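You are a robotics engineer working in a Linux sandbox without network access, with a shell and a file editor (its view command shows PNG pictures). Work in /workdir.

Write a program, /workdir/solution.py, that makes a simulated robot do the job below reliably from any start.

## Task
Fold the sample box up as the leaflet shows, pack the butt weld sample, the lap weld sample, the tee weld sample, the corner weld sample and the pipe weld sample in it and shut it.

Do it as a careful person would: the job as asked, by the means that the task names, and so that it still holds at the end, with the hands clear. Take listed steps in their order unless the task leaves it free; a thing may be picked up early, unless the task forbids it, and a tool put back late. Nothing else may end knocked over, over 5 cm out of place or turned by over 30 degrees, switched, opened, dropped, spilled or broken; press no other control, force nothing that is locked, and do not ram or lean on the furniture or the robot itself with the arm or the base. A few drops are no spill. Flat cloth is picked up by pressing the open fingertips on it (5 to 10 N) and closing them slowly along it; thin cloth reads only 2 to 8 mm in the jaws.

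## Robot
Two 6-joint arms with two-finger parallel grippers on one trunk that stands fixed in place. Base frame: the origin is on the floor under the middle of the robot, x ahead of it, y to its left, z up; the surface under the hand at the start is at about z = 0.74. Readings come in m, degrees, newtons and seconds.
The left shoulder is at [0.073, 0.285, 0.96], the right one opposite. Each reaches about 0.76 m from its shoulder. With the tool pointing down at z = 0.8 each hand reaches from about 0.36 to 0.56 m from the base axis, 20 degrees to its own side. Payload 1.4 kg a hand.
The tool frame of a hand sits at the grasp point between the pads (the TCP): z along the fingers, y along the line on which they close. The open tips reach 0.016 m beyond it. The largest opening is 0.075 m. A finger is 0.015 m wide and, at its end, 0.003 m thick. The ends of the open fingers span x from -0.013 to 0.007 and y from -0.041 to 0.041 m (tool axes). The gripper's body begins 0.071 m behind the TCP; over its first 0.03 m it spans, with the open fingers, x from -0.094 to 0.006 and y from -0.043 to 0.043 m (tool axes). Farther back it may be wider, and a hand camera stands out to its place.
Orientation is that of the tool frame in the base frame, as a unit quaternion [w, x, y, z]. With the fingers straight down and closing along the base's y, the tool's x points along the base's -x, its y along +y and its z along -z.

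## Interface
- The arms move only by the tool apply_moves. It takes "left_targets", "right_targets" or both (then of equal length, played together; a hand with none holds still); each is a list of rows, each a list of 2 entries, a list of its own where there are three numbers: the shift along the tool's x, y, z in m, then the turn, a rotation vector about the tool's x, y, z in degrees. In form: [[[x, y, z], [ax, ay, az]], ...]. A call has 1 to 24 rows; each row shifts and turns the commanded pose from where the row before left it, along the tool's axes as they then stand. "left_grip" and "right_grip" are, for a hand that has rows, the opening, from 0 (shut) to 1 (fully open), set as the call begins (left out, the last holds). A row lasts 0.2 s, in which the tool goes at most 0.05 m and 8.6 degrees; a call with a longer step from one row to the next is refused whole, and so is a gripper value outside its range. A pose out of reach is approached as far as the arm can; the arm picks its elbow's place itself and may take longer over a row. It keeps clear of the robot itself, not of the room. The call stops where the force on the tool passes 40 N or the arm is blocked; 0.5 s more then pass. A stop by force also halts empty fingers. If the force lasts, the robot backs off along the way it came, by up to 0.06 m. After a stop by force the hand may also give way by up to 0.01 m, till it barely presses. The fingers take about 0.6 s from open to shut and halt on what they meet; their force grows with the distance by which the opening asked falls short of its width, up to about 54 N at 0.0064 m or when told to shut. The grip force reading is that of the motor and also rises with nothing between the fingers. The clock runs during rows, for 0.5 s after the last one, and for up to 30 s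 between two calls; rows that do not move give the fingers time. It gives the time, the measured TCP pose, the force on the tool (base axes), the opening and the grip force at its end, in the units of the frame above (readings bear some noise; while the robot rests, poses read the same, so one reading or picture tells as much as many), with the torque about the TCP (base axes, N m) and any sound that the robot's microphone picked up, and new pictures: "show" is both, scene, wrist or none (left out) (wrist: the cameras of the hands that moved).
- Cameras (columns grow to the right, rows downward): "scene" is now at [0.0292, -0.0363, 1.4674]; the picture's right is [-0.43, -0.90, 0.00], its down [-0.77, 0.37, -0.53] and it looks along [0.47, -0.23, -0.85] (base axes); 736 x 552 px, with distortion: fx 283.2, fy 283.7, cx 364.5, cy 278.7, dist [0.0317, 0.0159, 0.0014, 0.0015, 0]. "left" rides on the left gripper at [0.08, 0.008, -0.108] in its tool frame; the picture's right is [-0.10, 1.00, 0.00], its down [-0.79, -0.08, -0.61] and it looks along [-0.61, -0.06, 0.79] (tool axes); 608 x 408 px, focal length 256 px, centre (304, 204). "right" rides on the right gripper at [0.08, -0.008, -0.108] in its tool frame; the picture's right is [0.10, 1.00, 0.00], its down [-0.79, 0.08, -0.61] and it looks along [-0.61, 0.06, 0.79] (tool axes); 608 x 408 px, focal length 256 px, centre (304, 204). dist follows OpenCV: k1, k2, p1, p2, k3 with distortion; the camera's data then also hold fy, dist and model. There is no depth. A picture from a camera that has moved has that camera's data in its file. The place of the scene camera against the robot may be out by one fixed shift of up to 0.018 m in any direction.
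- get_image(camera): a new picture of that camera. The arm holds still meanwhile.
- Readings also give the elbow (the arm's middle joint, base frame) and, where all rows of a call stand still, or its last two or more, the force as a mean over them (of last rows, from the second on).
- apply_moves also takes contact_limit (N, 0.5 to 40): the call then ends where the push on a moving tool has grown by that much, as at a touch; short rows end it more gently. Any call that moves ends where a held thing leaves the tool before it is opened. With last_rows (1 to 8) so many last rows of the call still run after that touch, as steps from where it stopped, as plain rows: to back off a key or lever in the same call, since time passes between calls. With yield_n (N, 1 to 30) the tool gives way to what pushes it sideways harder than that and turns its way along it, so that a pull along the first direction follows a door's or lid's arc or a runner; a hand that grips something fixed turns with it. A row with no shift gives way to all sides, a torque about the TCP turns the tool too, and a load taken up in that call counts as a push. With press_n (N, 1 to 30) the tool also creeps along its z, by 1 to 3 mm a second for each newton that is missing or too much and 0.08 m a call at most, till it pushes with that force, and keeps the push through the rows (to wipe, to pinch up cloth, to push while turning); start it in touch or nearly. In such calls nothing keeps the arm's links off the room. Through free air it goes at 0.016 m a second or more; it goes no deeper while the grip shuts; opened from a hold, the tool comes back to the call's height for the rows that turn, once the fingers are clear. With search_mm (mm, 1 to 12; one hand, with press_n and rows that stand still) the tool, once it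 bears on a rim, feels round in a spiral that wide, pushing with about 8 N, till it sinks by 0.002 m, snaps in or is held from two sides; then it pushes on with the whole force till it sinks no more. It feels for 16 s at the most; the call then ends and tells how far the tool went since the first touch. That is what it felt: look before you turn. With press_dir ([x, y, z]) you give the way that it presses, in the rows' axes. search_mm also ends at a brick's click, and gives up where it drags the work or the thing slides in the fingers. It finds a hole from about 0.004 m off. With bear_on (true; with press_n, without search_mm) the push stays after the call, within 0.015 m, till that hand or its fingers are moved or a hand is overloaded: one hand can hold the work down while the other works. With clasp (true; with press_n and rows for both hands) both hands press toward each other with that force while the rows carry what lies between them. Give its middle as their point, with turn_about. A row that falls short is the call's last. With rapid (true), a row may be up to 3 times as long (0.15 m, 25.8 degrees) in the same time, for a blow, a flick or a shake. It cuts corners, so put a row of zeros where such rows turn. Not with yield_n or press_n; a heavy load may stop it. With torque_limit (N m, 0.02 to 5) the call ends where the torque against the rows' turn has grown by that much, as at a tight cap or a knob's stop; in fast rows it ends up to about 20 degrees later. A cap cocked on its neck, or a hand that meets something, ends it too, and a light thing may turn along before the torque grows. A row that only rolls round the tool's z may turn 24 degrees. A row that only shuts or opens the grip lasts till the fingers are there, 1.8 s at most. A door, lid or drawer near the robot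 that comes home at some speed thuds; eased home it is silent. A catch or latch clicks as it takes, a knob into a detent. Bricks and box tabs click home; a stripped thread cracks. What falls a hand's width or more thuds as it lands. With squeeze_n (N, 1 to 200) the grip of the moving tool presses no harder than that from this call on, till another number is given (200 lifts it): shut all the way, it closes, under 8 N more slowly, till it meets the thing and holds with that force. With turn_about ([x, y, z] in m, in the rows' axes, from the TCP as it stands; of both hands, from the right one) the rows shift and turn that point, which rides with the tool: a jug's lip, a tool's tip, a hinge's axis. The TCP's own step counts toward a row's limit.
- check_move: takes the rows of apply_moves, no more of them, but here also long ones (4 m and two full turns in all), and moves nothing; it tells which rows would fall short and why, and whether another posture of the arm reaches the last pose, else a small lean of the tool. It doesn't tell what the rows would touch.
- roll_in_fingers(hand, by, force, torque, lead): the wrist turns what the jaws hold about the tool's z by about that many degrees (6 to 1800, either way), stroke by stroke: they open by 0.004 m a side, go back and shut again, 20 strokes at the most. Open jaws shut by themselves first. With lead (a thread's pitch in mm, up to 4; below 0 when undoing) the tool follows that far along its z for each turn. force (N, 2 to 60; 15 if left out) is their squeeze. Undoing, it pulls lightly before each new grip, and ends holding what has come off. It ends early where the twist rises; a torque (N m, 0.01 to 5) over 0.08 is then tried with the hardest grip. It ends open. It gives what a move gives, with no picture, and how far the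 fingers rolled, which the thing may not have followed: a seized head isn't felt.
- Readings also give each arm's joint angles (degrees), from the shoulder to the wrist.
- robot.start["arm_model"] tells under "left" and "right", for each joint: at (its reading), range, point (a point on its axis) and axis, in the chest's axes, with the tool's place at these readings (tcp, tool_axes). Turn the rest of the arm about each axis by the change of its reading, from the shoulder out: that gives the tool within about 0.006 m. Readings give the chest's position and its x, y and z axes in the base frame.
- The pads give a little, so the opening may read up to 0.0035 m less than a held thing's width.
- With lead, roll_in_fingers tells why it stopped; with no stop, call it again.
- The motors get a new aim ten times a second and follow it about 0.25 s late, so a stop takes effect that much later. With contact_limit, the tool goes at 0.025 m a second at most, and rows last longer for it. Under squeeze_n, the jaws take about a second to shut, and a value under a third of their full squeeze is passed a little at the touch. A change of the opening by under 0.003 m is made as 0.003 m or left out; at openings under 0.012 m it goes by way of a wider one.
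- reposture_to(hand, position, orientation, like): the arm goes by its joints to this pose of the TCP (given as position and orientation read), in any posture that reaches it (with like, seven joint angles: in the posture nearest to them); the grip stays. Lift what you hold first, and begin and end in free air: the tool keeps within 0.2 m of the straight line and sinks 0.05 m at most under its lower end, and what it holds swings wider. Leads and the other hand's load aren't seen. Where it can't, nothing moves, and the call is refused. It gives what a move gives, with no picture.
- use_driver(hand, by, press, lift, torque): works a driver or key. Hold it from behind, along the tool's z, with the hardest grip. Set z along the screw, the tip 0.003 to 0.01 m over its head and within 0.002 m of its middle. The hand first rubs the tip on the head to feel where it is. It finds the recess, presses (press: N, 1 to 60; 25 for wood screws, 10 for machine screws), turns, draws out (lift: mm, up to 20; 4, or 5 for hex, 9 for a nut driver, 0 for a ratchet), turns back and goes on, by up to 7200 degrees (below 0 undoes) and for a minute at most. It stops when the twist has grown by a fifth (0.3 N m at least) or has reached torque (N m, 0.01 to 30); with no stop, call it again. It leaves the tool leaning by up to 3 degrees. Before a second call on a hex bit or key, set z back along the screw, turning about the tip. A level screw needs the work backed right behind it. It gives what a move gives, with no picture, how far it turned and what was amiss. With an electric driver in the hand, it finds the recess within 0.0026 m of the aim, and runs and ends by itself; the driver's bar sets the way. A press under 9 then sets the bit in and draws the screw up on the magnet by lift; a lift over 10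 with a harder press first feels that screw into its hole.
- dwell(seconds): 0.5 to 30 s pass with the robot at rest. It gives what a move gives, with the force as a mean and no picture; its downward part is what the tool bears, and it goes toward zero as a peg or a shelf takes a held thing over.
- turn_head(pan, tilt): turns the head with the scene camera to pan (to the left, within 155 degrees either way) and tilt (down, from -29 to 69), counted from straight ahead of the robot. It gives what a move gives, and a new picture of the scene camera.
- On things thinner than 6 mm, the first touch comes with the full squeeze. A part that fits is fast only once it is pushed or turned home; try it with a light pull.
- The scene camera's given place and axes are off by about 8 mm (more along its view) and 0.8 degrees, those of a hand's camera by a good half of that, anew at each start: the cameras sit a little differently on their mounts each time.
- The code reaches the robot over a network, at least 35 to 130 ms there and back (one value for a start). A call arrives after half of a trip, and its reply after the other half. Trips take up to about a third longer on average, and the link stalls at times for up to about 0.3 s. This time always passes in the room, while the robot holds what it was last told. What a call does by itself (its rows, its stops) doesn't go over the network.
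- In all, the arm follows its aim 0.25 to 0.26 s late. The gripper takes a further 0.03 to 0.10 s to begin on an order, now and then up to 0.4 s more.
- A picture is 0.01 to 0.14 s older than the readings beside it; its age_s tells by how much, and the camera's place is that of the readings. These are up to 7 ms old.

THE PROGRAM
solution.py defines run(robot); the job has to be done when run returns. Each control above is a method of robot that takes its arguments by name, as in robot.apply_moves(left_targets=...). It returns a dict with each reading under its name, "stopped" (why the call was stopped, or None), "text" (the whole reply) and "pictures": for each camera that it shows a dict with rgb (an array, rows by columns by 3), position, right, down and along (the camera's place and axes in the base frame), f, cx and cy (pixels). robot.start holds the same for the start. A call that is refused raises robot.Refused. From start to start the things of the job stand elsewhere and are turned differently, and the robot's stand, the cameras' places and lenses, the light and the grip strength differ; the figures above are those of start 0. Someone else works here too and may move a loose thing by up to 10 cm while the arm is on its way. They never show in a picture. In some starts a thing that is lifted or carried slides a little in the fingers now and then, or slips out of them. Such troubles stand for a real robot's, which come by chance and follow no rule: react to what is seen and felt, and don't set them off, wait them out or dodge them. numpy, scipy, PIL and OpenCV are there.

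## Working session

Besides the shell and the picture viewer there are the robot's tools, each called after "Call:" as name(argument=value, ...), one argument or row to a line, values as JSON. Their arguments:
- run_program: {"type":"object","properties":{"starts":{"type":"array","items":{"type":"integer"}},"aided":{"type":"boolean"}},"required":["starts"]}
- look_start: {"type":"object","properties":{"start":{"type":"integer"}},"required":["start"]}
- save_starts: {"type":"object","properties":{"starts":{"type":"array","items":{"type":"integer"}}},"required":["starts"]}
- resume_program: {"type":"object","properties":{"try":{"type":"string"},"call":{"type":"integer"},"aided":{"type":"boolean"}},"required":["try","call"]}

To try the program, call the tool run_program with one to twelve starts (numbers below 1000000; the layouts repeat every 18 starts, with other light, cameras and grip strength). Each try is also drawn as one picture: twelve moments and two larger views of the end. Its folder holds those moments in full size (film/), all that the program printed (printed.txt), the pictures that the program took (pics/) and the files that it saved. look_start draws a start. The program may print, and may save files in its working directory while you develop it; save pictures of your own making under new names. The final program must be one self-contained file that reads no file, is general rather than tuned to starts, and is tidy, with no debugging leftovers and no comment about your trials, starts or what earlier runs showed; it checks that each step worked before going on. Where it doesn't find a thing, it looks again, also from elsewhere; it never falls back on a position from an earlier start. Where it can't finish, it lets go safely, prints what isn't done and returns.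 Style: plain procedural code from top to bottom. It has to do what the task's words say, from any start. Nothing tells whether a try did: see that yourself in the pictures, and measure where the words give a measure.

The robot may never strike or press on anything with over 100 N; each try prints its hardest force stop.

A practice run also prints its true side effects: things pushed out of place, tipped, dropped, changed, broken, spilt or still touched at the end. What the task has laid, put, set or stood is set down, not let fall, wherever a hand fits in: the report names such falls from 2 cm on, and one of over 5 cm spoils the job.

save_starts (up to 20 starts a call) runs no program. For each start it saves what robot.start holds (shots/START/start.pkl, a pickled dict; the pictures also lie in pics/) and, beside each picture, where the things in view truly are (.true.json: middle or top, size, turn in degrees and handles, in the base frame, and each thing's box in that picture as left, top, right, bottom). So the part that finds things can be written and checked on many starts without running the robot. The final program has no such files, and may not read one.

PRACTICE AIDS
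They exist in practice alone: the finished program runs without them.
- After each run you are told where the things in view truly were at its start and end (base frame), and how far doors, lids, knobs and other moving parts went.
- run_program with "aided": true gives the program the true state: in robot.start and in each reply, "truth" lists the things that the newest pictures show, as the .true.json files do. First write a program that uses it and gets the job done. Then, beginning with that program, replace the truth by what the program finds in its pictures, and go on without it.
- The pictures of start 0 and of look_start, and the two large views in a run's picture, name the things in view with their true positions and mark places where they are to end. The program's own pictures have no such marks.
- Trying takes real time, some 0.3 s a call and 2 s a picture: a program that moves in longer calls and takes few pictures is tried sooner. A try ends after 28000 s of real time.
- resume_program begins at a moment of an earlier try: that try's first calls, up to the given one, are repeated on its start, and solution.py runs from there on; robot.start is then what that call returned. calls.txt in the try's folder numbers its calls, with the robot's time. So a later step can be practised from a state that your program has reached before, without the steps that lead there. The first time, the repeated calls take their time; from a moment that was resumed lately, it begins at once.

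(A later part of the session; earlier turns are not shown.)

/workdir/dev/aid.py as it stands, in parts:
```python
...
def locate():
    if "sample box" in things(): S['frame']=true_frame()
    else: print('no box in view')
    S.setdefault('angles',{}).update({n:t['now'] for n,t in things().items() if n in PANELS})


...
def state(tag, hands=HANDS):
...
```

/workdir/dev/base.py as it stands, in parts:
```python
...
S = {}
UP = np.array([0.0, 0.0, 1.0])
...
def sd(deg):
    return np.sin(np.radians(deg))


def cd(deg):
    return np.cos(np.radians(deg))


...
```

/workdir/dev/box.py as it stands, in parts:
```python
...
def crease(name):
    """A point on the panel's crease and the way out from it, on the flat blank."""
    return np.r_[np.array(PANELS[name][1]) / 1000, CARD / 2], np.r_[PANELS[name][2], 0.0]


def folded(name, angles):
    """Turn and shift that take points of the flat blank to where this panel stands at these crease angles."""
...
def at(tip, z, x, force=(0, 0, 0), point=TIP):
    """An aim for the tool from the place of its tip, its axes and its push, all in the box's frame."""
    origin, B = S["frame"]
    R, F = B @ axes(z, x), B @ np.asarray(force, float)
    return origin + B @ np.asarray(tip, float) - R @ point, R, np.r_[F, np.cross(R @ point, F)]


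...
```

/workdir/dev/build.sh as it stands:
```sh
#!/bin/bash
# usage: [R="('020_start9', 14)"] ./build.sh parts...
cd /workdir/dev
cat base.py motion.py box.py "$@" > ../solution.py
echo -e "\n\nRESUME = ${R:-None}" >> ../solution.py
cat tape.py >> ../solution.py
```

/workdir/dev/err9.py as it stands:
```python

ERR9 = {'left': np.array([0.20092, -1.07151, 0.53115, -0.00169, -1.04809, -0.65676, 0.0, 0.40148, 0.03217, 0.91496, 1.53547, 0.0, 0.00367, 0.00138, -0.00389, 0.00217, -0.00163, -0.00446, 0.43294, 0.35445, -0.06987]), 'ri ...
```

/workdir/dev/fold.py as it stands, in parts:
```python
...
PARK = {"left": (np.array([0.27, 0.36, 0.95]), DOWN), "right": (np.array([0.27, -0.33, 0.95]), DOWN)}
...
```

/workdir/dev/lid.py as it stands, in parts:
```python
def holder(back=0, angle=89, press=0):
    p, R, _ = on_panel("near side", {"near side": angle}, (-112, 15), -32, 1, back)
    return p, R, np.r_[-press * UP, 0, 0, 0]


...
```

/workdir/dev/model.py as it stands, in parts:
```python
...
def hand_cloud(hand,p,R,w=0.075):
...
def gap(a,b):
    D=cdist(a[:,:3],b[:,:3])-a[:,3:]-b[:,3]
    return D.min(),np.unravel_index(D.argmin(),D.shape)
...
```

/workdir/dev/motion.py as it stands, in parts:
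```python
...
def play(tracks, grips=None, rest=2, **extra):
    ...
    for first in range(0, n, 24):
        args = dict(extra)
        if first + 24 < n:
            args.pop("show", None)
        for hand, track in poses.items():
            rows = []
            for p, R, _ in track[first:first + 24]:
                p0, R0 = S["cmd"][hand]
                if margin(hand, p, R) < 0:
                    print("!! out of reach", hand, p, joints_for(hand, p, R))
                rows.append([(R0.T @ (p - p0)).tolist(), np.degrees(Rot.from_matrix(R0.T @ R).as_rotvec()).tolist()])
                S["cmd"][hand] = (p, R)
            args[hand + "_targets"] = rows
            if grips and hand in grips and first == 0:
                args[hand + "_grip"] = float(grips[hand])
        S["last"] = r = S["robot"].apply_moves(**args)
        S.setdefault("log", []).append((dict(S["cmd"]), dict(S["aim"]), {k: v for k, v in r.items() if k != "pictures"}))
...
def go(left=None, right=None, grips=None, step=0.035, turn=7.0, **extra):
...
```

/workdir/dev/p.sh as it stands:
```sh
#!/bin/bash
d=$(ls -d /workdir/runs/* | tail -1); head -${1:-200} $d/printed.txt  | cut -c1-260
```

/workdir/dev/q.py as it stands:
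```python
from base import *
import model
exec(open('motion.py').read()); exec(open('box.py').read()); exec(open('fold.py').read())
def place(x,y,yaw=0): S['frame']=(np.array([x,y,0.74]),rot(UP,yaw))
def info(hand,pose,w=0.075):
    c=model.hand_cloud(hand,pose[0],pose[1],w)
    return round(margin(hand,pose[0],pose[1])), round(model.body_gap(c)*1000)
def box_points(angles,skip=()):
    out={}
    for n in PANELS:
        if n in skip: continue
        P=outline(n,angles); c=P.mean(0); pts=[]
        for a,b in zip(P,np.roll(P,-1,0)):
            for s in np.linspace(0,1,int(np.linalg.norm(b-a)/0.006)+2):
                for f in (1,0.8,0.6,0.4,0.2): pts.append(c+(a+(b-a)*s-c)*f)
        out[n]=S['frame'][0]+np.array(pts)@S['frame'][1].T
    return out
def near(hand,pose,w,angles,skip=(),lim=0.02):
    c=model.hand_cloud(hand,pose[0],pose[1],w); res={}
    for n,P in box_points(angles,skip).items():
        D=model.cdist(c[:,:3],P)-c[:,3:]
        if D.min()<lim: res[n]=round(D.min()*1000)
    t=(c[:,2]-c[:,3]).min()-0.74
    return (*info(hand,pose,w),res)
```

```bash
cd /workdir/dev; ./p.sh 30 | grep -v "out of reach right"; python3 tp.py 043_start9 199s 177r 186r 194r
```

```text
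=========== resumed at 164
[away] #164 t=368.7 box=[332 139 741] yaw=0 tilt=0 | Fbe=83  Ffe=90  Fside=89  frontW=90  innerW=100  Nbe=83  Nside=89  top=79
[grip] #167 t=376.5 box=[330 139 742] yaw=1 tilt=0 | backW=2  Fbe=83  Fside=89  frontW=90  innerW=100  Nbe=83  Nside=89  top=80
      l tip=[-93.2  14.6  18.5] aim=[-92.  15.  22.] rot=[0.4 0.9 0.2] F=[0.3 0.9 1.5] w=0.002 m=18
[tipped] #168 t=380.7 box=[331  77 809] yaw=0 tilt=64 | backW=64  Fbe=87  Fside=89  frontW=90  innerW=100  Nbe=88  Nside=89  top=80
      l tip=[-89.5 -68.3  92.2] aim=[-92. -57.  91.] rot=[-2.2 -0.5 -0.3] F=[-0.4  0.2  4.4] w=0.002 m=9
[back] #170 t=389.5 box=[329 141 742] yaw=0 tilt=0 | backW=26  Fbe=83  Fside=89  frontW=90  innerW=100  Nbe=84  Nside=90  top=80
      l tip=[-93.5  17.3  18.9] aim=[-92.  15.  22.] rot=[0.6 0.8 0.4] F=[0.8 0.3 1. ] w=0.002 m=18
[carried] #172 t=392.2 box=[361 137 742] yaw=-8 tilt=1 | backW=26  Fbe=83  Fside=89  frontW=90  innerW=100  Nbe=84  Nside=90  top=80
      l tip=[-90.1  15.6  19.5] aim=[-92.  15.  22.] rot=[0.4 0.3 0.4] F=[ 0.9 -1.1  8.8] w=0.002 m=28
[at] #174 t=396.6 box=[360 137 742] yaw=-8 tilt=1 | backW=26  Fbe=83  frontW=90  innerW=100  Nbe=84  Nside=90  top=80
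      r tip=[ 114.4 -207.5   64.3] aim=[ 116. -208.   64.] rot=[-0.3  0.1  0.3] F=[ 0.3 -0.5  0.3] w=0.052 m=25
[grip] #175 t=398.2 box=[360 137 742] yaw=-8 tilt=1 | backW=24  Fbe=83  Fwing=9  frontW=90  innerW=100  Nbe=84  Nside=90  top=80
      r tip=[ 113.3 -205.5   65.2] aim=[ 116. -206.   69.] rot=[-0.3  0.8  0. ] F=[ 2.5 -1.3  0.2] w=0.0024 m=25
[over] #176 t=403.7 box=[360 136 744] yaw=-8 tilt=1 | backW=23  Fbe=83  Fwing=150  flap=-18  frontW=90  innerW=100  Nbe=84  Nside=90  top=80
      r tip=[  62.2 -205.7   74. ] aim=[  61. -202.   77.] rot=[-0.3  1.1 -1. ] F=[ 0.9 -1.6  2.4] w=0.002 m=21
[away] #180 t=413.8 box=[361 138 743] yaw=-7 tilt=1 | backW=27  Ffe=90  Fwing=87  flap=-6  frontW=90  innerW=100  lid=-2  Nbe=85  Nside=90  top=80
[carried] #182 t=416.4 box=[360 137 741] yaw=4 tilt=0 | backW=27  Fbe=83  Ffe=90  Fwing=87  flap=-6  frontW=90  innerW=100  lid=-2  Nbe=85  Nside=90  top=80
      l tip=[-95.8  15.   19.4] aim=[-92.  15.  22.] rot=[0.4 1.  0. ] F=[-0.5  1.9  9.5] w=0.002 m=24
!! None ['right hand out of reach, approached as far as the arm can: row 7 (row 7: joint 6 at its end (1 is at the shoulder); short by 0.003 m and 1.0 degrees)']
!! None ['right hand out of reach, approached as far as the arm can: row 5 (row 5: joint 6 at its end (1 is at the shoulder); short by 0.005 m and 3.0 degrees)']
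[at] #184 t=420.1 box=[360 137 741] yaw=4 tilt=0 | backW=27  Fbe=83  Fside=89  flap=-6  frontW=90  innerW=100  lid=-2  Nbe=85  Nside=90  top=80 || right hand out of reach, approached as far as the arm can: row 5 (row 5: joint 6 at its end (1 is at the shoul
      r tip=[-111.  -210.3   70. ] aim=[-111. -210.   70.] rot=[0. 0. 0.] F=[ 0.8 -0.9  1.6] w=0.0524 m=2
```

View /workdir/runs/043_start9/film.png

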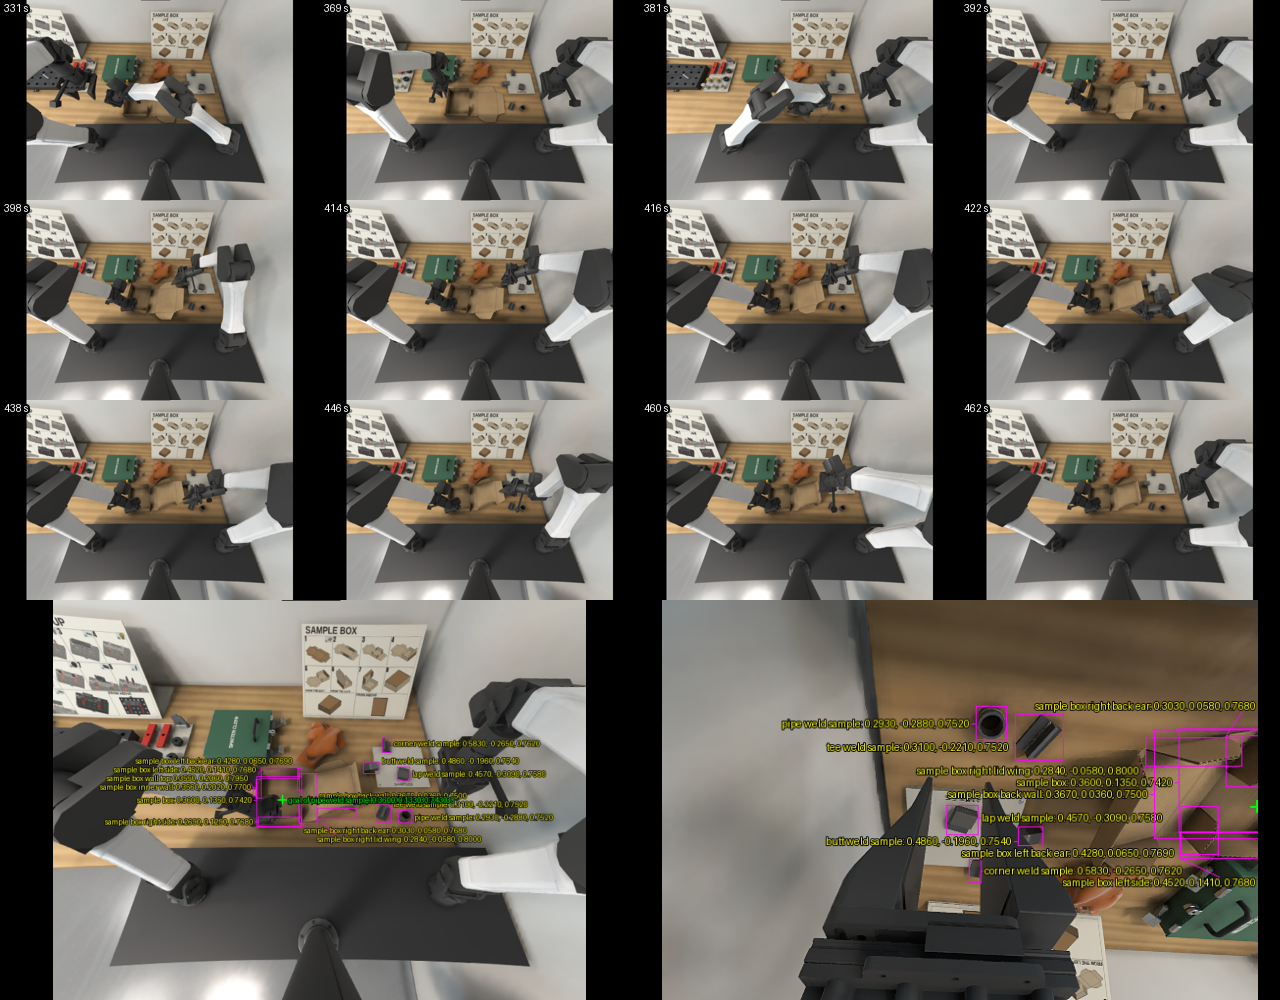

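```bash
cd /workdir/dev; cat > shut.py <<'E'


def on_lid(wall, lid, reach, pitch, push=0, gap=0.003):
    """The right fingertips, shut, on the lid's outer face, reach (mm) from its crease."""
    R, t = folded("lid", {"back wall": wall, "lid": lid})
    return at(R @ [0, -0.1271 - reach / 1000, -gap] + t, [0, cd(pitch), -sd(pitch)], [-1, 0, 0], push * R[:, 2])


def on_flap(lid, flap, reach, push=0, gap=0.003, wall=90):
    R, t = folded("flap", {"back wall": wall, "lid": lid, "flap": flap})
    return at(R @ [0, -0.2651 - reach / 1000, -gap] + t, [0, -sd(35), -cd(35)], [-1, 0, 0], push * R[:, 2])


LIFT = ((14, 0, 120, 20, 0), (30, 0, 110, 22, 0.5), (50, 3, 90, 30, 1), (70, 10, 70, 40, 1), (88, 25, 62, 45, 1.5))
E
cat > t7.py <<'E'
from q import *
exec(open('lid.py').read()); exec(open('shut.py').read())
for pl in ((0.36,0.135,4),(0.34,0.14,0),(0.35,0.14,-8),(0.35,0.10,0)):
    place(*pl); print(pl)
    H=model.hand_cloud('left',*holder()[:2],0.003)
    for w in ((11,0,165,20,0),)+LIFT+((90,45,60,50),(90,65,60,55),(90,90,100,60)):
        g=on_lid(*w); c=model.hand_cloud('right',g[0],g[1],0)
        print('  ',w,info('right',g,0),'z',round(1000*((c[:,2]-c[:,3]).min()-0.74)),'gap',round(1000*model.gap(H,c)[0]))
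    R=model.hand_cloud('right',*on_lid(90,65,60,55)[:2],0)
    for w in ((63,50,30),(63,105,28),(76,103,25)):
        g=on_flap(*w); print('  ',w,info('left',g,0),round(1000*model.gap(R,model.hand_cloud('left',g[0],g[1],0))[0]))
E
python3 t7.py
```

```text
(0.36, 0.135, 4)
   (11, 0, 165, 20, 0) (19, 137) z 26 gap 284
   (14, 0, 120, 20, 0) (18, 133) z 26 gap 242
   (30, 0, 110, 22, 0.5) (20, 132) z 70 gap 206
   (50, 3, 90, 30, 1) (31, 135) z 109 gap 153
   (70, 10, 70, 40, 1) (44, 140) z 117 gap 102
   (88, 25, 62, 45, 1.5) (51, 137) z 111 gap 65
   (90, 45, 60, 50) (56, 133) z 98 gap 55
   (90, 65, 60, 55) (59, 128) z 82 gap 48
   (90, 90, 100, 60) (44, 118) z 57 gap 8
   (63, 50, 30) (44, 125) 98
   (63, 105, 28) (50, 116) 76
   (76, 103, 25) (53, 105) 84
(0.34, 0.14, 0)
   (11, 0, 165, 20, 0) (18, 88) z 26 gap 284
   (14, 0, 120, 20, 0) (18, 88) z 26 gap 242
   (30, 0, 110, 22, 0.5) (22, 88) z 70 gap 206
   (50, 3, 90, 30, 1) (33, 97) z 109 gap 153
   (70, 10, 70, 40, 1) (47, 110) z 117 gap 102
   (88, 25, 62, 45, 1.5) (54, 111) z 111 gap 65
   (90, 45, 60, 50) (59, 108) z 98 gap 55
   (90, 65, 60, 55) (64, 104) z 82 gap 48
   (90, 90, 100, 60) (52, 96) z 57 gap 8
   (63, 50, 30) (41, 118) 98
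   (63, 105, 28) (48, 107) 76
   (76, 103, 25) (53, 95) 84
(0.35, 0.14, -8)
   (11, 0, 165, 20, 0) (18, 42) z 26 gap 284
   (14, 0, 120, 20, 0) (22, 48) z 26 gap 242
   (30, 0, 110, 22, 0.5) (26, 52) z 70 gap 206
   (50, 3, 90, 30, 1) (38, 72) z 109 gap 153
   (70, 10, 70, 40, 1) (52, 95) z 117 gap 102
   (88, 25, 62, 45, 1.5) (59, 103) z 111 gap 65
   (90, 45, 60, 50) (61, 103) z 98 gap 55
   (90, 65, 60, 55) (60, 101) z 82 gap 48
   (90, 90, 100, 60) (55, 100) z 57 gap 8
   (63, 50, 30) (33, 145) 98
   (63, 105, 28) (39, 133) 76
   (76, 103, 25) (44, 124) 84
(0.35, 0.1, 0)
   (11, 0, 165, 20, 0) (20, 98) z 26 gap 284
   (14, 0, 120, 20, 0) (18, 98) z 26 gap 242
   (30, 0, 110, 22, 0.5) (20, 98) z 70 gap 206
   (50, 3, 90, 30, 1) (30, 107) z 109 gap 153
   (70, 10, 70, 40, 1) (44, 118) z 117 gap 102
   (88, 25, 62, 45, 1.5) (52, 120) z 111 gap 65
   (90, 45, 60, 50) (57, 117) z 98 gap 55
   (90, 65, 60, 55) (62, 112) z 82 gap 48
   (90, 90, 100, 60) (60, 105) z 57 gap 8
   (63, 50, 30) (46, 126) 98
   (63, 105, 28) (52, 116) 76
   (76, 103, 25) (53, 104) 84
```

```bash
cd /workdir/dev; cp e11.py e12.py; cat >> e12.py <<'E'
    locate()
    p, R, _ = on_lid(11, 0, 165, 20)
    go(right=[(p + [0, -0.02, 0.06], R), (p, R)], grips={"right": 0}, rest=0, show='scene'); state('under',['right'])
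    for w in LIFT + ((90, 38, 60, 48, 1.5),):
        go(right=on_lid(*w), step=0.012, show='scene'); state('lift',['right'])
    go(left=holder(), grips={"left": 0.35}, rest=2)
    go(left=holder(0.06), show='scene'); state('free',[]); locate()
    go(left=at([0, 0.13, 0.12], [0, -sd(35), -cd(35)], [-1, 0, 0]), grips={"left": 0}, rest=0)
    for w in ((90, 50, 60, 50, 1.5), (90, 63, 60, 55, 1.5)):
        go(right=on_lid(*w), step=0.006, show='both'); state('down',['right'])
    locate()
    go(left=on_flap(63, 45, 30), show='both'); state('ready',['left'])
    for a in (75, 90, 105):
        go(left=on_flap(63, a, 29, 3), step=0.006, show='both'); state('flap',['left','right'])
    for l in (70, 77):
        go(left=on_flap(l, 104, 26, 3), right=on_lid(90, l, 60, 55, 4), step=0.004, show='both'); state('in',['left','right'])
    go(left=at([0, 0.11, 0.09], [0, -sd(35), -cd(35)], [-1, 0, 0]), step=0.01, show='both'); state('off',['right'])
    go(right=on_lid(90, 90, 60, 55, 10), step=0.004, show='both'); state('shut',['right'])
    S["robot"].dwell(seconds=5)
    go(right=on_lid(90, 90, 60, 55, 0, 0.06), step=0.01, show='both'); state('free',['right'])
    S["last"] = S["robot"].dwell(seconds=10)
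    go(right=PARK["right"], left=PARK["left"], show='both'); state('end',[])
E
R="('043_start9',199)" ./build.sh aid.py err9.py fold.py lid.py shut.py e12.py
```

```text
(no output)
```

Call:
resume_program(
  try="043_start9",
  call=199,
  aided=true,
)

```text
start 9: the program ran to its end; ended at 537 s after 25 calls; force stops 0; side effects: none; picture: runs/044_start9/film.png
truly, at the start (base frame, m): sample box middle [0.332, 0.153, 0.741], turned 178.0 degrees; butt weld sample middle [0.486, -0.196, 0.754], turned 4.0 degrees; sample box inside top [0.331, 0.151, 0.743], turned 178.0 degrees; lap weld sample middle [0.457, -0.309, 0.758], turned 74.0 degrees; tee weld sample middle [0.312, -0.214, 0.752], turned -38.0 degrees; corner weld sample middle [0.583, -0.265, 0.762], turned -3.0 degrees; pipe weld sample middle [0.293, -0.288, 0.752], turned 67.0 degrees; sample box lid flap middle [0.319, -0.134, 0.741], turned to 0.0 degrees (shut 90.0, open 0.0); sample box right back ear middle [0.209, 0.058, 0.741], turned to 0.0 degrees (shut 90.0, open 0.0); sample box back wall middle [0.327, 0.052, 0.741], turned to -0.0 degrees (shut 90.0, open 0.0); sample box right lid wing middle [0.216, -0.042, 0.741], turned to 0.0 degrees (shut 90.0, open 0.0); sample box right side middle [0.214, 0.158, 0.741], turned to -0.0 degrees (shut 90.0, open 0.0); sample box lid middle [0.323, -0.043, 0.741], turned to 0.0 degrees (shut 90.0, open 0.0); sample box left back ear middle [0.445, 0.048, 0.741], turned to 0.0 degrees (shut 90.0, open 0.0); sample box left lid wing middle [0.43, -0.051, 0.741], turned to 0.0 degrees (shut 90.0, open 0.0); sample box right front ear middle [0.218, 0.258, 0.741], turned to -0.0 degrees (shut 90.0, open 0.0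)
truly, at the end (base frame, m): sample box middle [0.28, 0.509, 0.741], turned -166.0 degrees; butt weld sample middle [0.486, -0.196, 0.754], turned 4.0 degrees; sample box inside top [0.28, 0.508, 0.743], turned -166.0 degrees; lap weld sample middle [0.457, -0.309, 0.758], turned 74.0 degrees; tee weld sample middle [0.31, -0.221, 0.752], turned -28.0 degrees; corner weld sample middle [0.583, -0.265, 0.762], turned -3.0 degrees; pipe weld sample middle [0.293, -0.288, 0.752], turned 67.0 degrees; sample box lid flap middle [0.333, 0.293, 0.879], turned to 60.5 degrees (shut 90.0, open 0.0); sample box right lid wing middle [0.23, 0.33, 0.833], turned to 77.0 degrees (shut 90.0, open 0.0); sample box lid middle [0.321, 0.343, 0.816], turned to 0.1 degrees (shut 90.0, open 0.0); sample box left lid wing middle [0.404, 0.373, 0.833], turned to 87.0 degrees (shut 90.0, open 0.0); sample box right back ear middle [0.237, 0.424, 0.768], turned to 85.8 degrees (shut 90.0, open 0.0); sample box back wall middle [0.303, 0.417, 0.758], turned to 37.3 degrees (shut 90.0, open 0.0); sample box left back ear middle [0.359, 0.453, 0.769], turned to 84.4 degrees (shut 90.0, open 0.0); sample box right side middle [0.191, 0.487, 0.768], turned to 89.8 degrees (shut 90.0, open 0.0); sample box wall top middle [0.263, 0.578, 0.795], turned to 79.5 degrees (shut 90.0, open 0.0)
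truly, parts that move: sample box lid flap turns from 90 (shut) to 0 (open) degrees: 0 at the start, -18.4 to 106.2 on the way, 60.5 at the end; sample box right back ear turns from 90 (shut) to 0 (open) degrees: 0 at the start, 0 to 90.1 on the way, 85.8 at the end; sample box back wall turns from 90 (shut) to 0 (open) degrees: -0 at the start, -0 to 90.5 on the way, 37.3 at the end; sample box right lid wing turns from 90 (shut) to 0 (open) degrees: 0 at the start, 0 to 147.3 on the way, 77 at the end; sample box right side turns from 90 (shut) to 0 (open) degrees: -0 at the start, -0 to 89.9 on the way, 89.8 at the end; sample box lid turns from 90 (shut) to 0 (open) degrees: 0 at the start, -2.2 to 7.1 on the way, 0.1 at the end; sample box left back ear turns from 90 (shut) to 0 (open) degrees: 0 at the start, 0 to 90.1 on the way, 84.4 at the end; sample box left lid wing turns from 90 (shut) to 0 (open) degrees: 0 at the start, 0 to 150.4 on the way, 87 at the end
out of reach right [0.2551 0.2454 0.7585] [61.6355 88.0595 13.952  60.8727 19.8636 48.4266]
!! out of reach right [0.2549 0.2384 0.7459] [61.5516 89.0128 14.3224 61.2988 19.0101 48.0302]
!! out of reach right [0.2546 0.2313 0.7336] [61.4675 89.9674 14.6936 61.7267 18.1573 47.8308]
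!! out of reach right [0.2541 0.2239 0.7215] [61.3834 90.9232 15.0656 62.1563 17.3054 47.6314]
!! out of reach right [0.2541 0.2239 0.7215] [61.3834 90.9232 15.0656 62.1563 17.3054 47.6314]
!! out of reach right [0.2541 0.2239 0.7215] [61.3834 90.9232 15.0656 62.1563 17.3054 47.6314]
[shut] #220 t=513.3 box=[279 509 741] yaw=14 tilt=0 | Fbe=84  Fside=89  frontW=90  innerW=100  Nbe=86  Nside=90  Nwing=77  top=80
      r tip=[-116.5 -140.9  -27.1] aim=[ -0. -14.  59.] rot=[-10.4   5.3   0. ] F=[-0.6 -0.3  3.5] w=0.0 m=-6
!! out of reach right [0.2565 0.2342 0.7454] [61.3794 86.7728 18.7259 59.938  18.3261 48.2106]
!! out of reach right [0.2588 0.2446 0.7693] [61.3834 86.5654 14.4395 61.6935 19.3174 48.8519]
!! out of reach right [0.2593 0.2501 0.7872] [61.3834 84.6609 14.8223 61.5309 20.1294 49.2099]
!! out of reach right [0.2595 0.255  0.8052] [61.3834 82.762  15.2042 61.3667 20.9415 49.4191]
!! out of reach right [0.2595 0.2594 0.8233] [61.3834 80.8698 15.585  61.2005 21.7536 49.6282]
!! out of reach right [0.2592 0.2632 0.8415] [61.3834 78.985  15.9644 61.0324 22.5657 49.8374]
!! out of reach right [0.2587 0.2665 0.8596] [61.3834 77.1085 16.3424 60.8623 23.3779 50.0465]
!! out of reach right [0.2587 0.2665 0.8596] [61.3834 77.1085 16.3424 60.8623 23.3779 50.0465]
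!! out of reach right [0.2587 0.2665 0.8596] [61.3834 77.1085 16.3424 60.8623 23.3779 50.0465]
[free] #222 t=521.3 box=[279 509 741] yaw=14 tilt=0 | Fbe=84  Fside=89  flap=61  frontW=90  innerW=100  Nside=90  Nwing=77  top=80
      r tip=[ -89.5 -105.7  111.8] aim=[ -0. -14. 116.] rot=[ 1.4 -2.7 -0. ] F=[-1.  -0.9  0.3] w=0.0 m=-6
!! out of reach right [0.2746 0.2519 0.8634] [59.9002 76.0419 16.3442 63.5705 21.3607 48.1718]
!! out of reach right [0.2826 0.2395 0.8701] [58.835  74.9064 16.3461 66.3472 20.5386 47.3901]
!! out of reach right [0.291  0.226  0.8777] [57.6717 73.6966 16.3481 69.198  19.71   46.5301]
!! out of reach right [0.2996 0.2115 0.886 ] [56.3973 72.4072 16.3502 72.1285 18.8727 45.5784]
!! out of reach right [0.3085 0.1957 0.8952] [54.9966 71.0328 16.3524 75.1438 18.024  44.5197]
[end] #224 t=537.1 box=[280 509 741] yaw=14 tilt=0 | backW=37  Fbe=84  Fwing=87  flap=60  Nbe=86  Nside=90  Nwing=77  top=80
```

```bash
cd /workdir/dev; ./p.sh 60 | grep -v "out of reach" | head -24; sed -i 's/                if margin(hand, p, R) < 0:/                if margin(hand, p, R) < 0 and not rows:/' motion.py
```

```text
=========== resumed at 199
[end] #199 t=462.0 box=[360 135 742] yaw=4 tilt=0 | backW=19  Fbe=83  Fside=89  frontW=90  innerW=100  Nbe=85  Nside=90  Nwing=85  top=80
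[under] #200 t=466.2 box=[361 138 742] yaw=4 tilt=0 | backW=18  flap=60  frontW=90  innerW=100  Nbe=84  Nside=90  Nwing=86  top=80
      r tip=[  -7.8 -288.    37. ] aim=[  -0. -289.   39.] rot=[-1.2  1.2  0.7] F=[-0.1  0.2  0.4] w=0.0 m=19
[lift] #201 t=468.0 box=[361 138 742] yaw=4 tilt=0 | Fwing=87  flap=60  frontW=90  innerW=100  Nbe=84  Nside=90  Nwing=86  top=80
      r tip=[  -1.8 -243.    33.2] aim=[   0. -243.   39.] rot=[-1.1  0.   0.1] F=[ 0.5 -0.7 -2.3] w=0.0 m=18
[lift] #202 t=470.0 box=[361 138 742] yaw=4 tilt=0 | Fwing=87  flap=60  frontW=90  innerW=100  Nbe=85  Nside=90  Nwing=86  top=80
      r tip=[  -2.7 -216.3   78.7] aim=[  -0. -217.   79.] rot=[-0.   0.   0.1] F=[ 2.2  0.1 -1.1] w=0.0 m=20
[lift] #203 t=472.2 box=[361 138 741] yaw=4 tilt=0 | Fwing=87  flap=60  frontW=90  innerW=100  lid=4  Nbe=87  Nside=90  Nwing=86  top=80
      r tip=[  -2.4 -163.7  109.8] aim=[   0. -166.  111.] rot=[ 0.2 -0.6  0.6] F=[-0.6 -1.1 -1.2] w=0.0 m=31
[lift] #204 t=474.2 box=[361 138 741] yaw=4 tilt=0 | Fwing=87  flap=60  frontW=90  innerW=100  lid=7  Nbe=88  Nside=90  Nwing=86  top=80
      r tip=[  -2.1 -106.1  116.6] aim=[   0. -109.  119.] rot=[-0.2 -0.6  0.3] F=[-2.3 -1.9 -0.5] w=0.0 m=44
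[lift] #205 t=476.2 box=[361 140 741] yaw=5 tilt=0 | backW=88  Fwing=87  flap=60  frontW=90  innerW=100  lid=6  Nbe=90  Nside=90  Nwing=86
      r tip=[ -0.3 -68.3 102.9] aim=[  0. -56. 113.] rot=[-2.6  0.3 -1.1] F=[-1.8 -7.6  1.9] w=0.0 m=51
[lift] #206 t=477.6 box=[362 145 741] yaw=7 tilt=0 | backW=90  Fbe=90  Fwing=87  frontW=90  innerW=100  lid=3  Nbe=90  Nside=90  Nwing=86
      r tip=[  1.9 -63.5  86.2] aim=[  0. -40. 104.] rot=[-4.9  0.9 -1.6] F=[ 0.4 -8.1  2.6] w=0.0 m=54
[free] #208 t=480.4 box=[336 253 741] yaw=18 tilt=0 | backW=55  Fbe=87  Fwing=87  flap=60  lid=2  Nbe=87  Nside=90  Nwing=77  top=80
[down] #210 t=489.6 box=[322 402 741] yaw=18 tilt=0 | backW=51  Fbe=86  Fwing=87  flap=60  frontW=90  innerW=100  lid=2  Nbe=87  Nside=90  Nwing=77  top=80
      r tip=[-10.4 -34.5  72.9] aim=[  0. -31.  96.] rot=[-2.3  0.7 -0. ] F=[ 1.   0.2 -0.2] w=0.0 m=-6
[down] #211 t=491.2 box=[318 409 741] yaw=16 tilt=0 | backW=45  Fbe=86  Fside=89  Fwing=87  flap=60  frontW=90  innerW=100  Nbe=87  Nside=90  Nwing=77  top=80
      r tip=[-17.5 -32.1  69.1] aim=[  0. -22.  85.] rot=[-1.3 -0.7  0.2] F=[-0.1  1.1  0. ] w=0.0 m=-6
[ready] #212 t=493.0 box=[316 413 741] yaw=16 tilt=0 | backW=43  Fbe=85  Fside=89  Fwing=87  flap=60  frontW=90  innerW=100  Nbe=86  Nside=90  Nwing=77  top=80
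      l tip=[  0.3  78.4 110. ] aim=[ -0.  79. 112.] rot=[ 0.1 -0.4  0.7] F=[-1.1 -0.8  0.2] w=0.0 m=13
[flap] #213 t=494.6 box=[315 413 741] yaw=16 tilt=0 | backW=43  Fbe=85  Fside=89  Fwing=87  flap=60  frontW=90  innerW=100  Nbe=86  Nside=90  Nwing=77  top=80
```

View /workdir/runs/044_start9/film.png

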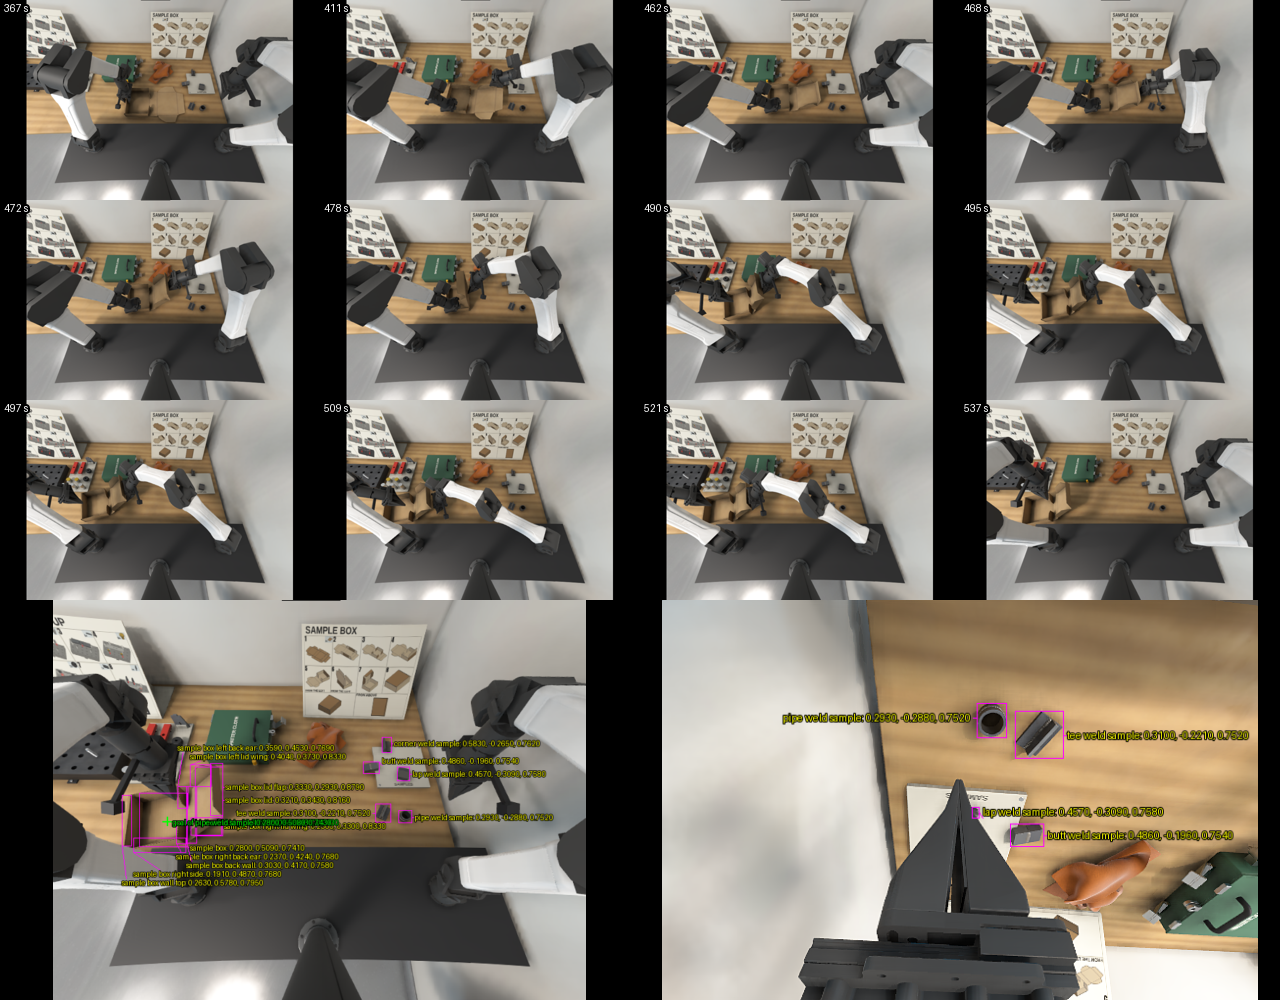

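```bash
cd /workdir/dev; python3 - <<'E'
s=open('shut.py').read()
s=s.replace("[0, -sd(35), -cd(35)], [-1, 0, 0], push * R[:, 2])","[0, -sd(35), -cd(35)], [0, -1, 0], push * R[:, 2], np.array([0.005, 0, 0.016]))")
s+='''

def on_front(v, z, press=0):
    return at([0, v / 1000, z / 1000], [0, -sd(35), -cd(35)], [0, -1, 0], -press * UP, np.array([-0.009, 0, 0.016]))
'''
open('shut.py','w').write(s)
E
cp e11.py e12.py; cat >> e12.py <<'E'
    go(left=holder(), grips={"left": 0.35}, rest=2)
    go(left=holder(0.08), show='scene'); state('free',[]); locate()
    p, R, _ = on_lid(11, 0, 165, 20)
    go(right=[(p + [0, -0.02, 0.06], R), (p, R)], left=[on_front(70, 110), on_front(68, 70)], grips={"right": 0, "left": 0.5}, rest=0, show='scene'); state('under',['right'])
    go(left=on_front(68, 52), step=0.006, rest=0)
    go(left=on_front(68, 55, 10)); state('hold',['left'])
    for w in LIFT + ((90, 38, 60, 48, 1.5),(90, 50, 60, 50, 1.5)):
        go(right=on_lid(*w), step=0.012, show='scene'); state('lift',['right'])
    go(left=[on_front(70, 65), on_front(125, 85)], show='both'); state('free',[]); locate()
    go(right=on_lid(90, 63, 60, 55, 1.5), step=0.006, show='both'); state('down',['right'])
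    go(left=on_flap(63, 45, 30), show='both'); state('ready',['left'])
    for a in (75, 90, 105):
        go(left=on_flap(63, a, 29, 3), step=0.006, show='both'); state('flap',['left','right'])
    for l in (70, 77):
        go(left=on_flap(l, 104, 26, 3), right=on_lid(90, l, 60, 55, 4), step=0.004, show='both'); state('in',['left','right'])
    go(left=on_front(110, 90), step=0.01, show='both'); state('off',['right'])
    go(right=on_lid(90, 90, 60, 55, 10), step=0.004, show='both'); state('shut',['right'])
    S["robot"].dwell(seconds=5)
    go(right=on_lid(90, 90, 60, 55, 0, 0.06), step=0.01, show='both'); state('free',['right'])
    S["last"] = S["robot"].dwell(seconds=10)
    go(right=PARK["right"], left=PARK["left"], show='both'); state('end',[])
E
R="('043_start9',199)" ./build.sh aid.py err9.py fold.py lid.py shut.py e12.py
```

```text
(no output)
```

Call:
resume_program(
  try="043_start9",
  call=199,
  aided=true,
)

```text
start 9: the program ran to its end; ended at 524 s after 26 calls; force stops 0; side effects: lab box right dust is still touched; lab box left dust is still touched; picture: runs/045_start9/film.png
truly, at the start (base frame, m): sample box middle [0.332, 0.153, 0.741], turned 178.0 degrees; butt weld sample middle [0.486, -0.196, 0.754], turned 4.0 degrees; sample box inside top [0.331, 0.151, 0.743], turned 178.0 degrees; lap weld sample middle [0.457, -0.309, 0.758], turned 74.0 degrees; tee weld sample middle [0.312, -0.214, 0.752], turned -38.0 degrees; corner weld sample middle [0.583, -0.265, 0.762], turned -3.0 degrees; pipe weld sample middle [0.293, -0.288, 0.752], turned 67.0 degrees; sample box lid flap middle [0.319, -0.134, 0.741], turned to 0.0 degrees (shut 90.0, open 0.0); sample box right back ear middle [0.209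, 0.058, 0.741], turned to 0.0 degrees (shut 90.0, open 0.0); sample box back wall middle [0.327, 0.052, 0.741], turned to -0.0 degrees (shut 90.0, open 0.0); sample box right lid wing middle [0.216, -0.042, 0.741], turned to 0.0 degrees (shut 90.0, open 0.0); sample box right side middle [0.214, 0.158, 0.741], turned to -0.0 degrees (shut 90.0, open 0.0); sample box lid middle [0.323, -0.043, 0.741], turned to 0.0 degrees (shut 90.0, open 0.0); sample box left back ear middle [0.445, 0.048, 0.741], turned to 0.0 degrees (shut 90.0, open 0.0); sample box left lid wing middle [0.43, -0.051, 0.741], turned to 0.0 degrees (shut 90.0, open 0.0); sample box right front ear middle [0.218, 0.258, 0.741], turned to -0.0 degrees (shut 90.0, open 0.0)
truly, at the end (base frame, m): butt weld sample middle [0.486, -0.196, 0.754], turned 4.0 degrees; lap weld sample middle [0.457, -0.309, 0.758], turned 74.0 degrees; tee weld sample middle [0.31, -0.221, 0.752], turned -28.0 degrees; corner weld sample middle [0.583, -0.265, 0.762], turned -3.0 degrees; pipe weld sample middle [0.293, -0.288, 0.752], turned 67.0 degrees; sample box lid flap middle [0.261, 0.243, 0.849], turned to 50.1 degrees (shut 90.0, open 0.0); sample box left lid wing middle [0.196, 0.335, 0.805], turned to 78.1 degrees (shut 90.0, open 0.0); sample box lid middle [0.204, 0.244, 0.786], turned to -3.9 degrees (shut 90.0, open 0.0); sample box right lid wing middle [0.195, 0.15, 0.802], turned to 69.5 degrees (shut 90.0, open 0.0); stop pin middle [0.45, 0.534, 0.774], turned -90.0 degrees; locking pin middle [0.488, 0.225, 0.769], turned 0.0 degrees; stop pin middle [0.45, 0.59, 0.774], turned -90.0 degrees; clamp nut middle [0.52, 0.532, 0.762], turned -90.0 degrees; stop pin middle [0.45, 0.646, 0.774], turned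 -90.0 degrees; heel pin middle [0.51, 0.59, 0.765], turned -90.0 degrees; case lid middle [0.62, 0.288, 0.794], turned to -0.0 degrees (shut 0.0, open 102.0)
truly, parts that move: sample box lid flap turns from 90 (shut) to 0 (open) degrees: 0 at the start, 0 to 60.5 on the way, 50.1 at the end; sample box right back ear turns from 90 (shut) to 0 (open) degrees: 0 at the start, 0 to 85.2 on the way, 84.3 at the end; sample box back wall turns from 90 (shut) to 0 (open) degrees: -0 at the start, -0 to 32.9 on the way, 18 at the end; sample box right lid wing turns from 90 (shut) to 0 (open) degrees: 0 at the start, 0 to 85.6 on the way, 69.5 at the end; sample box right side turns from 90 (shut) to 0 (open) degrees: -0 at the start, -0 to 89.9 on the way, 89.7 at the end; sample box lid turns from 90 (shut) to 0 (open) degrees: 0 at the start, -4.9 to 3.9 on the way, -3.9 at the end; sample box left back ear turns from 90 (shut) to 0 (open) degrees: 0 at the start, 0 to 83.7 on the way, 83.1 at the end; sample box left lid wing turns from 90 (shut) to 0 (open) degrees: 0 at the start, 0 to 87.2 on the way, 78.1 at the end
ach right [0.3749 0.2113 0.8292] [50.0386 79.7158 16.3256 59.5149 19.637  48.8105]
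!! None ['left hand out of reach, approached as far as the arm can: row 1 (row 1: joint 6 at its end (1 is at the shoulder); short by 0.007 m and 2.0 degrees)']
[in] #219 t=496.7 box=[264 411 741] yaw=28 tilt=0 | backW=32  Fbe=84  Fwing=87  flap=60  lid=4  Nbe=85  Nwing=56 || left hand out of reach, approached as far as the arm can: row 1 (row 1: joint 6 at its end (1 is at the should
      l tip=[ -54.7 -131.2   98.4] aim=[ -55. -131.   98.] rot=[0. 0. 0.] F=[3.1 3.2 1.5] w=0.0371 m=0
      r tip=[  36.4 -109.3   93.8] aim=[  36. -109.   94.] rot=[0. 0. 0.] F=[ 2.5 -8.6  3.9] w=0.0 m=10
!! out of reach left [0.2876 0.2076 0.8524] [-10.8513 -16.2238 153.0357  29.1454 -28.2631 127.1445]
!! None ['left hand out of reach, approached as far as the arm can: row 1 (row 1: joint 6 at its end (1 is at the shoulder); short by 0.011 m and 5.0 degrees)']
[off] #220 t=497.5 box=[264 411 741] yaw=28 tilt=0 | backW=32  Fbe=84  Fwing=87  flap=60  lid=4  Nbe=85  Nwing=56 || left hand out of reach, approached as far as the arm can: row 1 (row 1: joint 6 at its end (1 is at the should
      r tip=[  30.4 -114.    79.9] aim=[  36. -109.   94.] rot=[-1.5  1.8 -0.1] F=[ 2.2 -8.   3.8] w=0.0 m=10
!! out of reach right [0.3758 0.214  0.834 ] [50.282  79.2377 16.2542 59.2087 18.9594 49.2348]
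!! None ['right hand out of reach, approached as far as the arm can: row 20 (row 20: the arm would meet the other arm; short by 0.005 m and 0.0 degrees)']
[shut] #221 t=502.1 box=[ 33 251 685] yaw=91 tilt=20 | backW=18  Fbe=83  Fwing=83  flap=53  lid=-5  Nbe=84  Nside=90  Nwing=69 || right hand out of reach, approached as far as the arm can: row 20 (row 20: the arm would meet the other arm; s
      r tip=[-64.3 -75.3   4.7] aim=[-64. -75.   5.] rot=[0. 0. 0.] F=[ 2.6 -2.7  3.8] w=0.0 m=12
!! out of reach right [0.2835 0.2311 0.7595] [57.9261 87.0598 16.3478 60.8359 21.2202 52.2789]
!! None ['right hand out of reach, approached as far as the arm can: row 2 (row 2: the arm would meet the other arm; short by 0.005 m and 0.0 degrees)']
[free] #223 t=508.6 box=[ 34 249 687] yaw=91 tilt=19 | backW=18  Fwing=83  flap=53  lid=-4  Nbe=84  Nside=90  Nwing=69 || right hand out of reach, approached as far as the arm can: row 2 (row 2: the arm would meet the other arm; sho
      r tip=[-59.9 -71.   18.1] aim=[-60. -71.  18.] rot=[0. 0. 0.] F=[-0.6 -5.4 -1.6] w=0.0 m=10
[end] #225 t=524.3 Fwing=78  flap=50  lid=-4  Nwing=70
```

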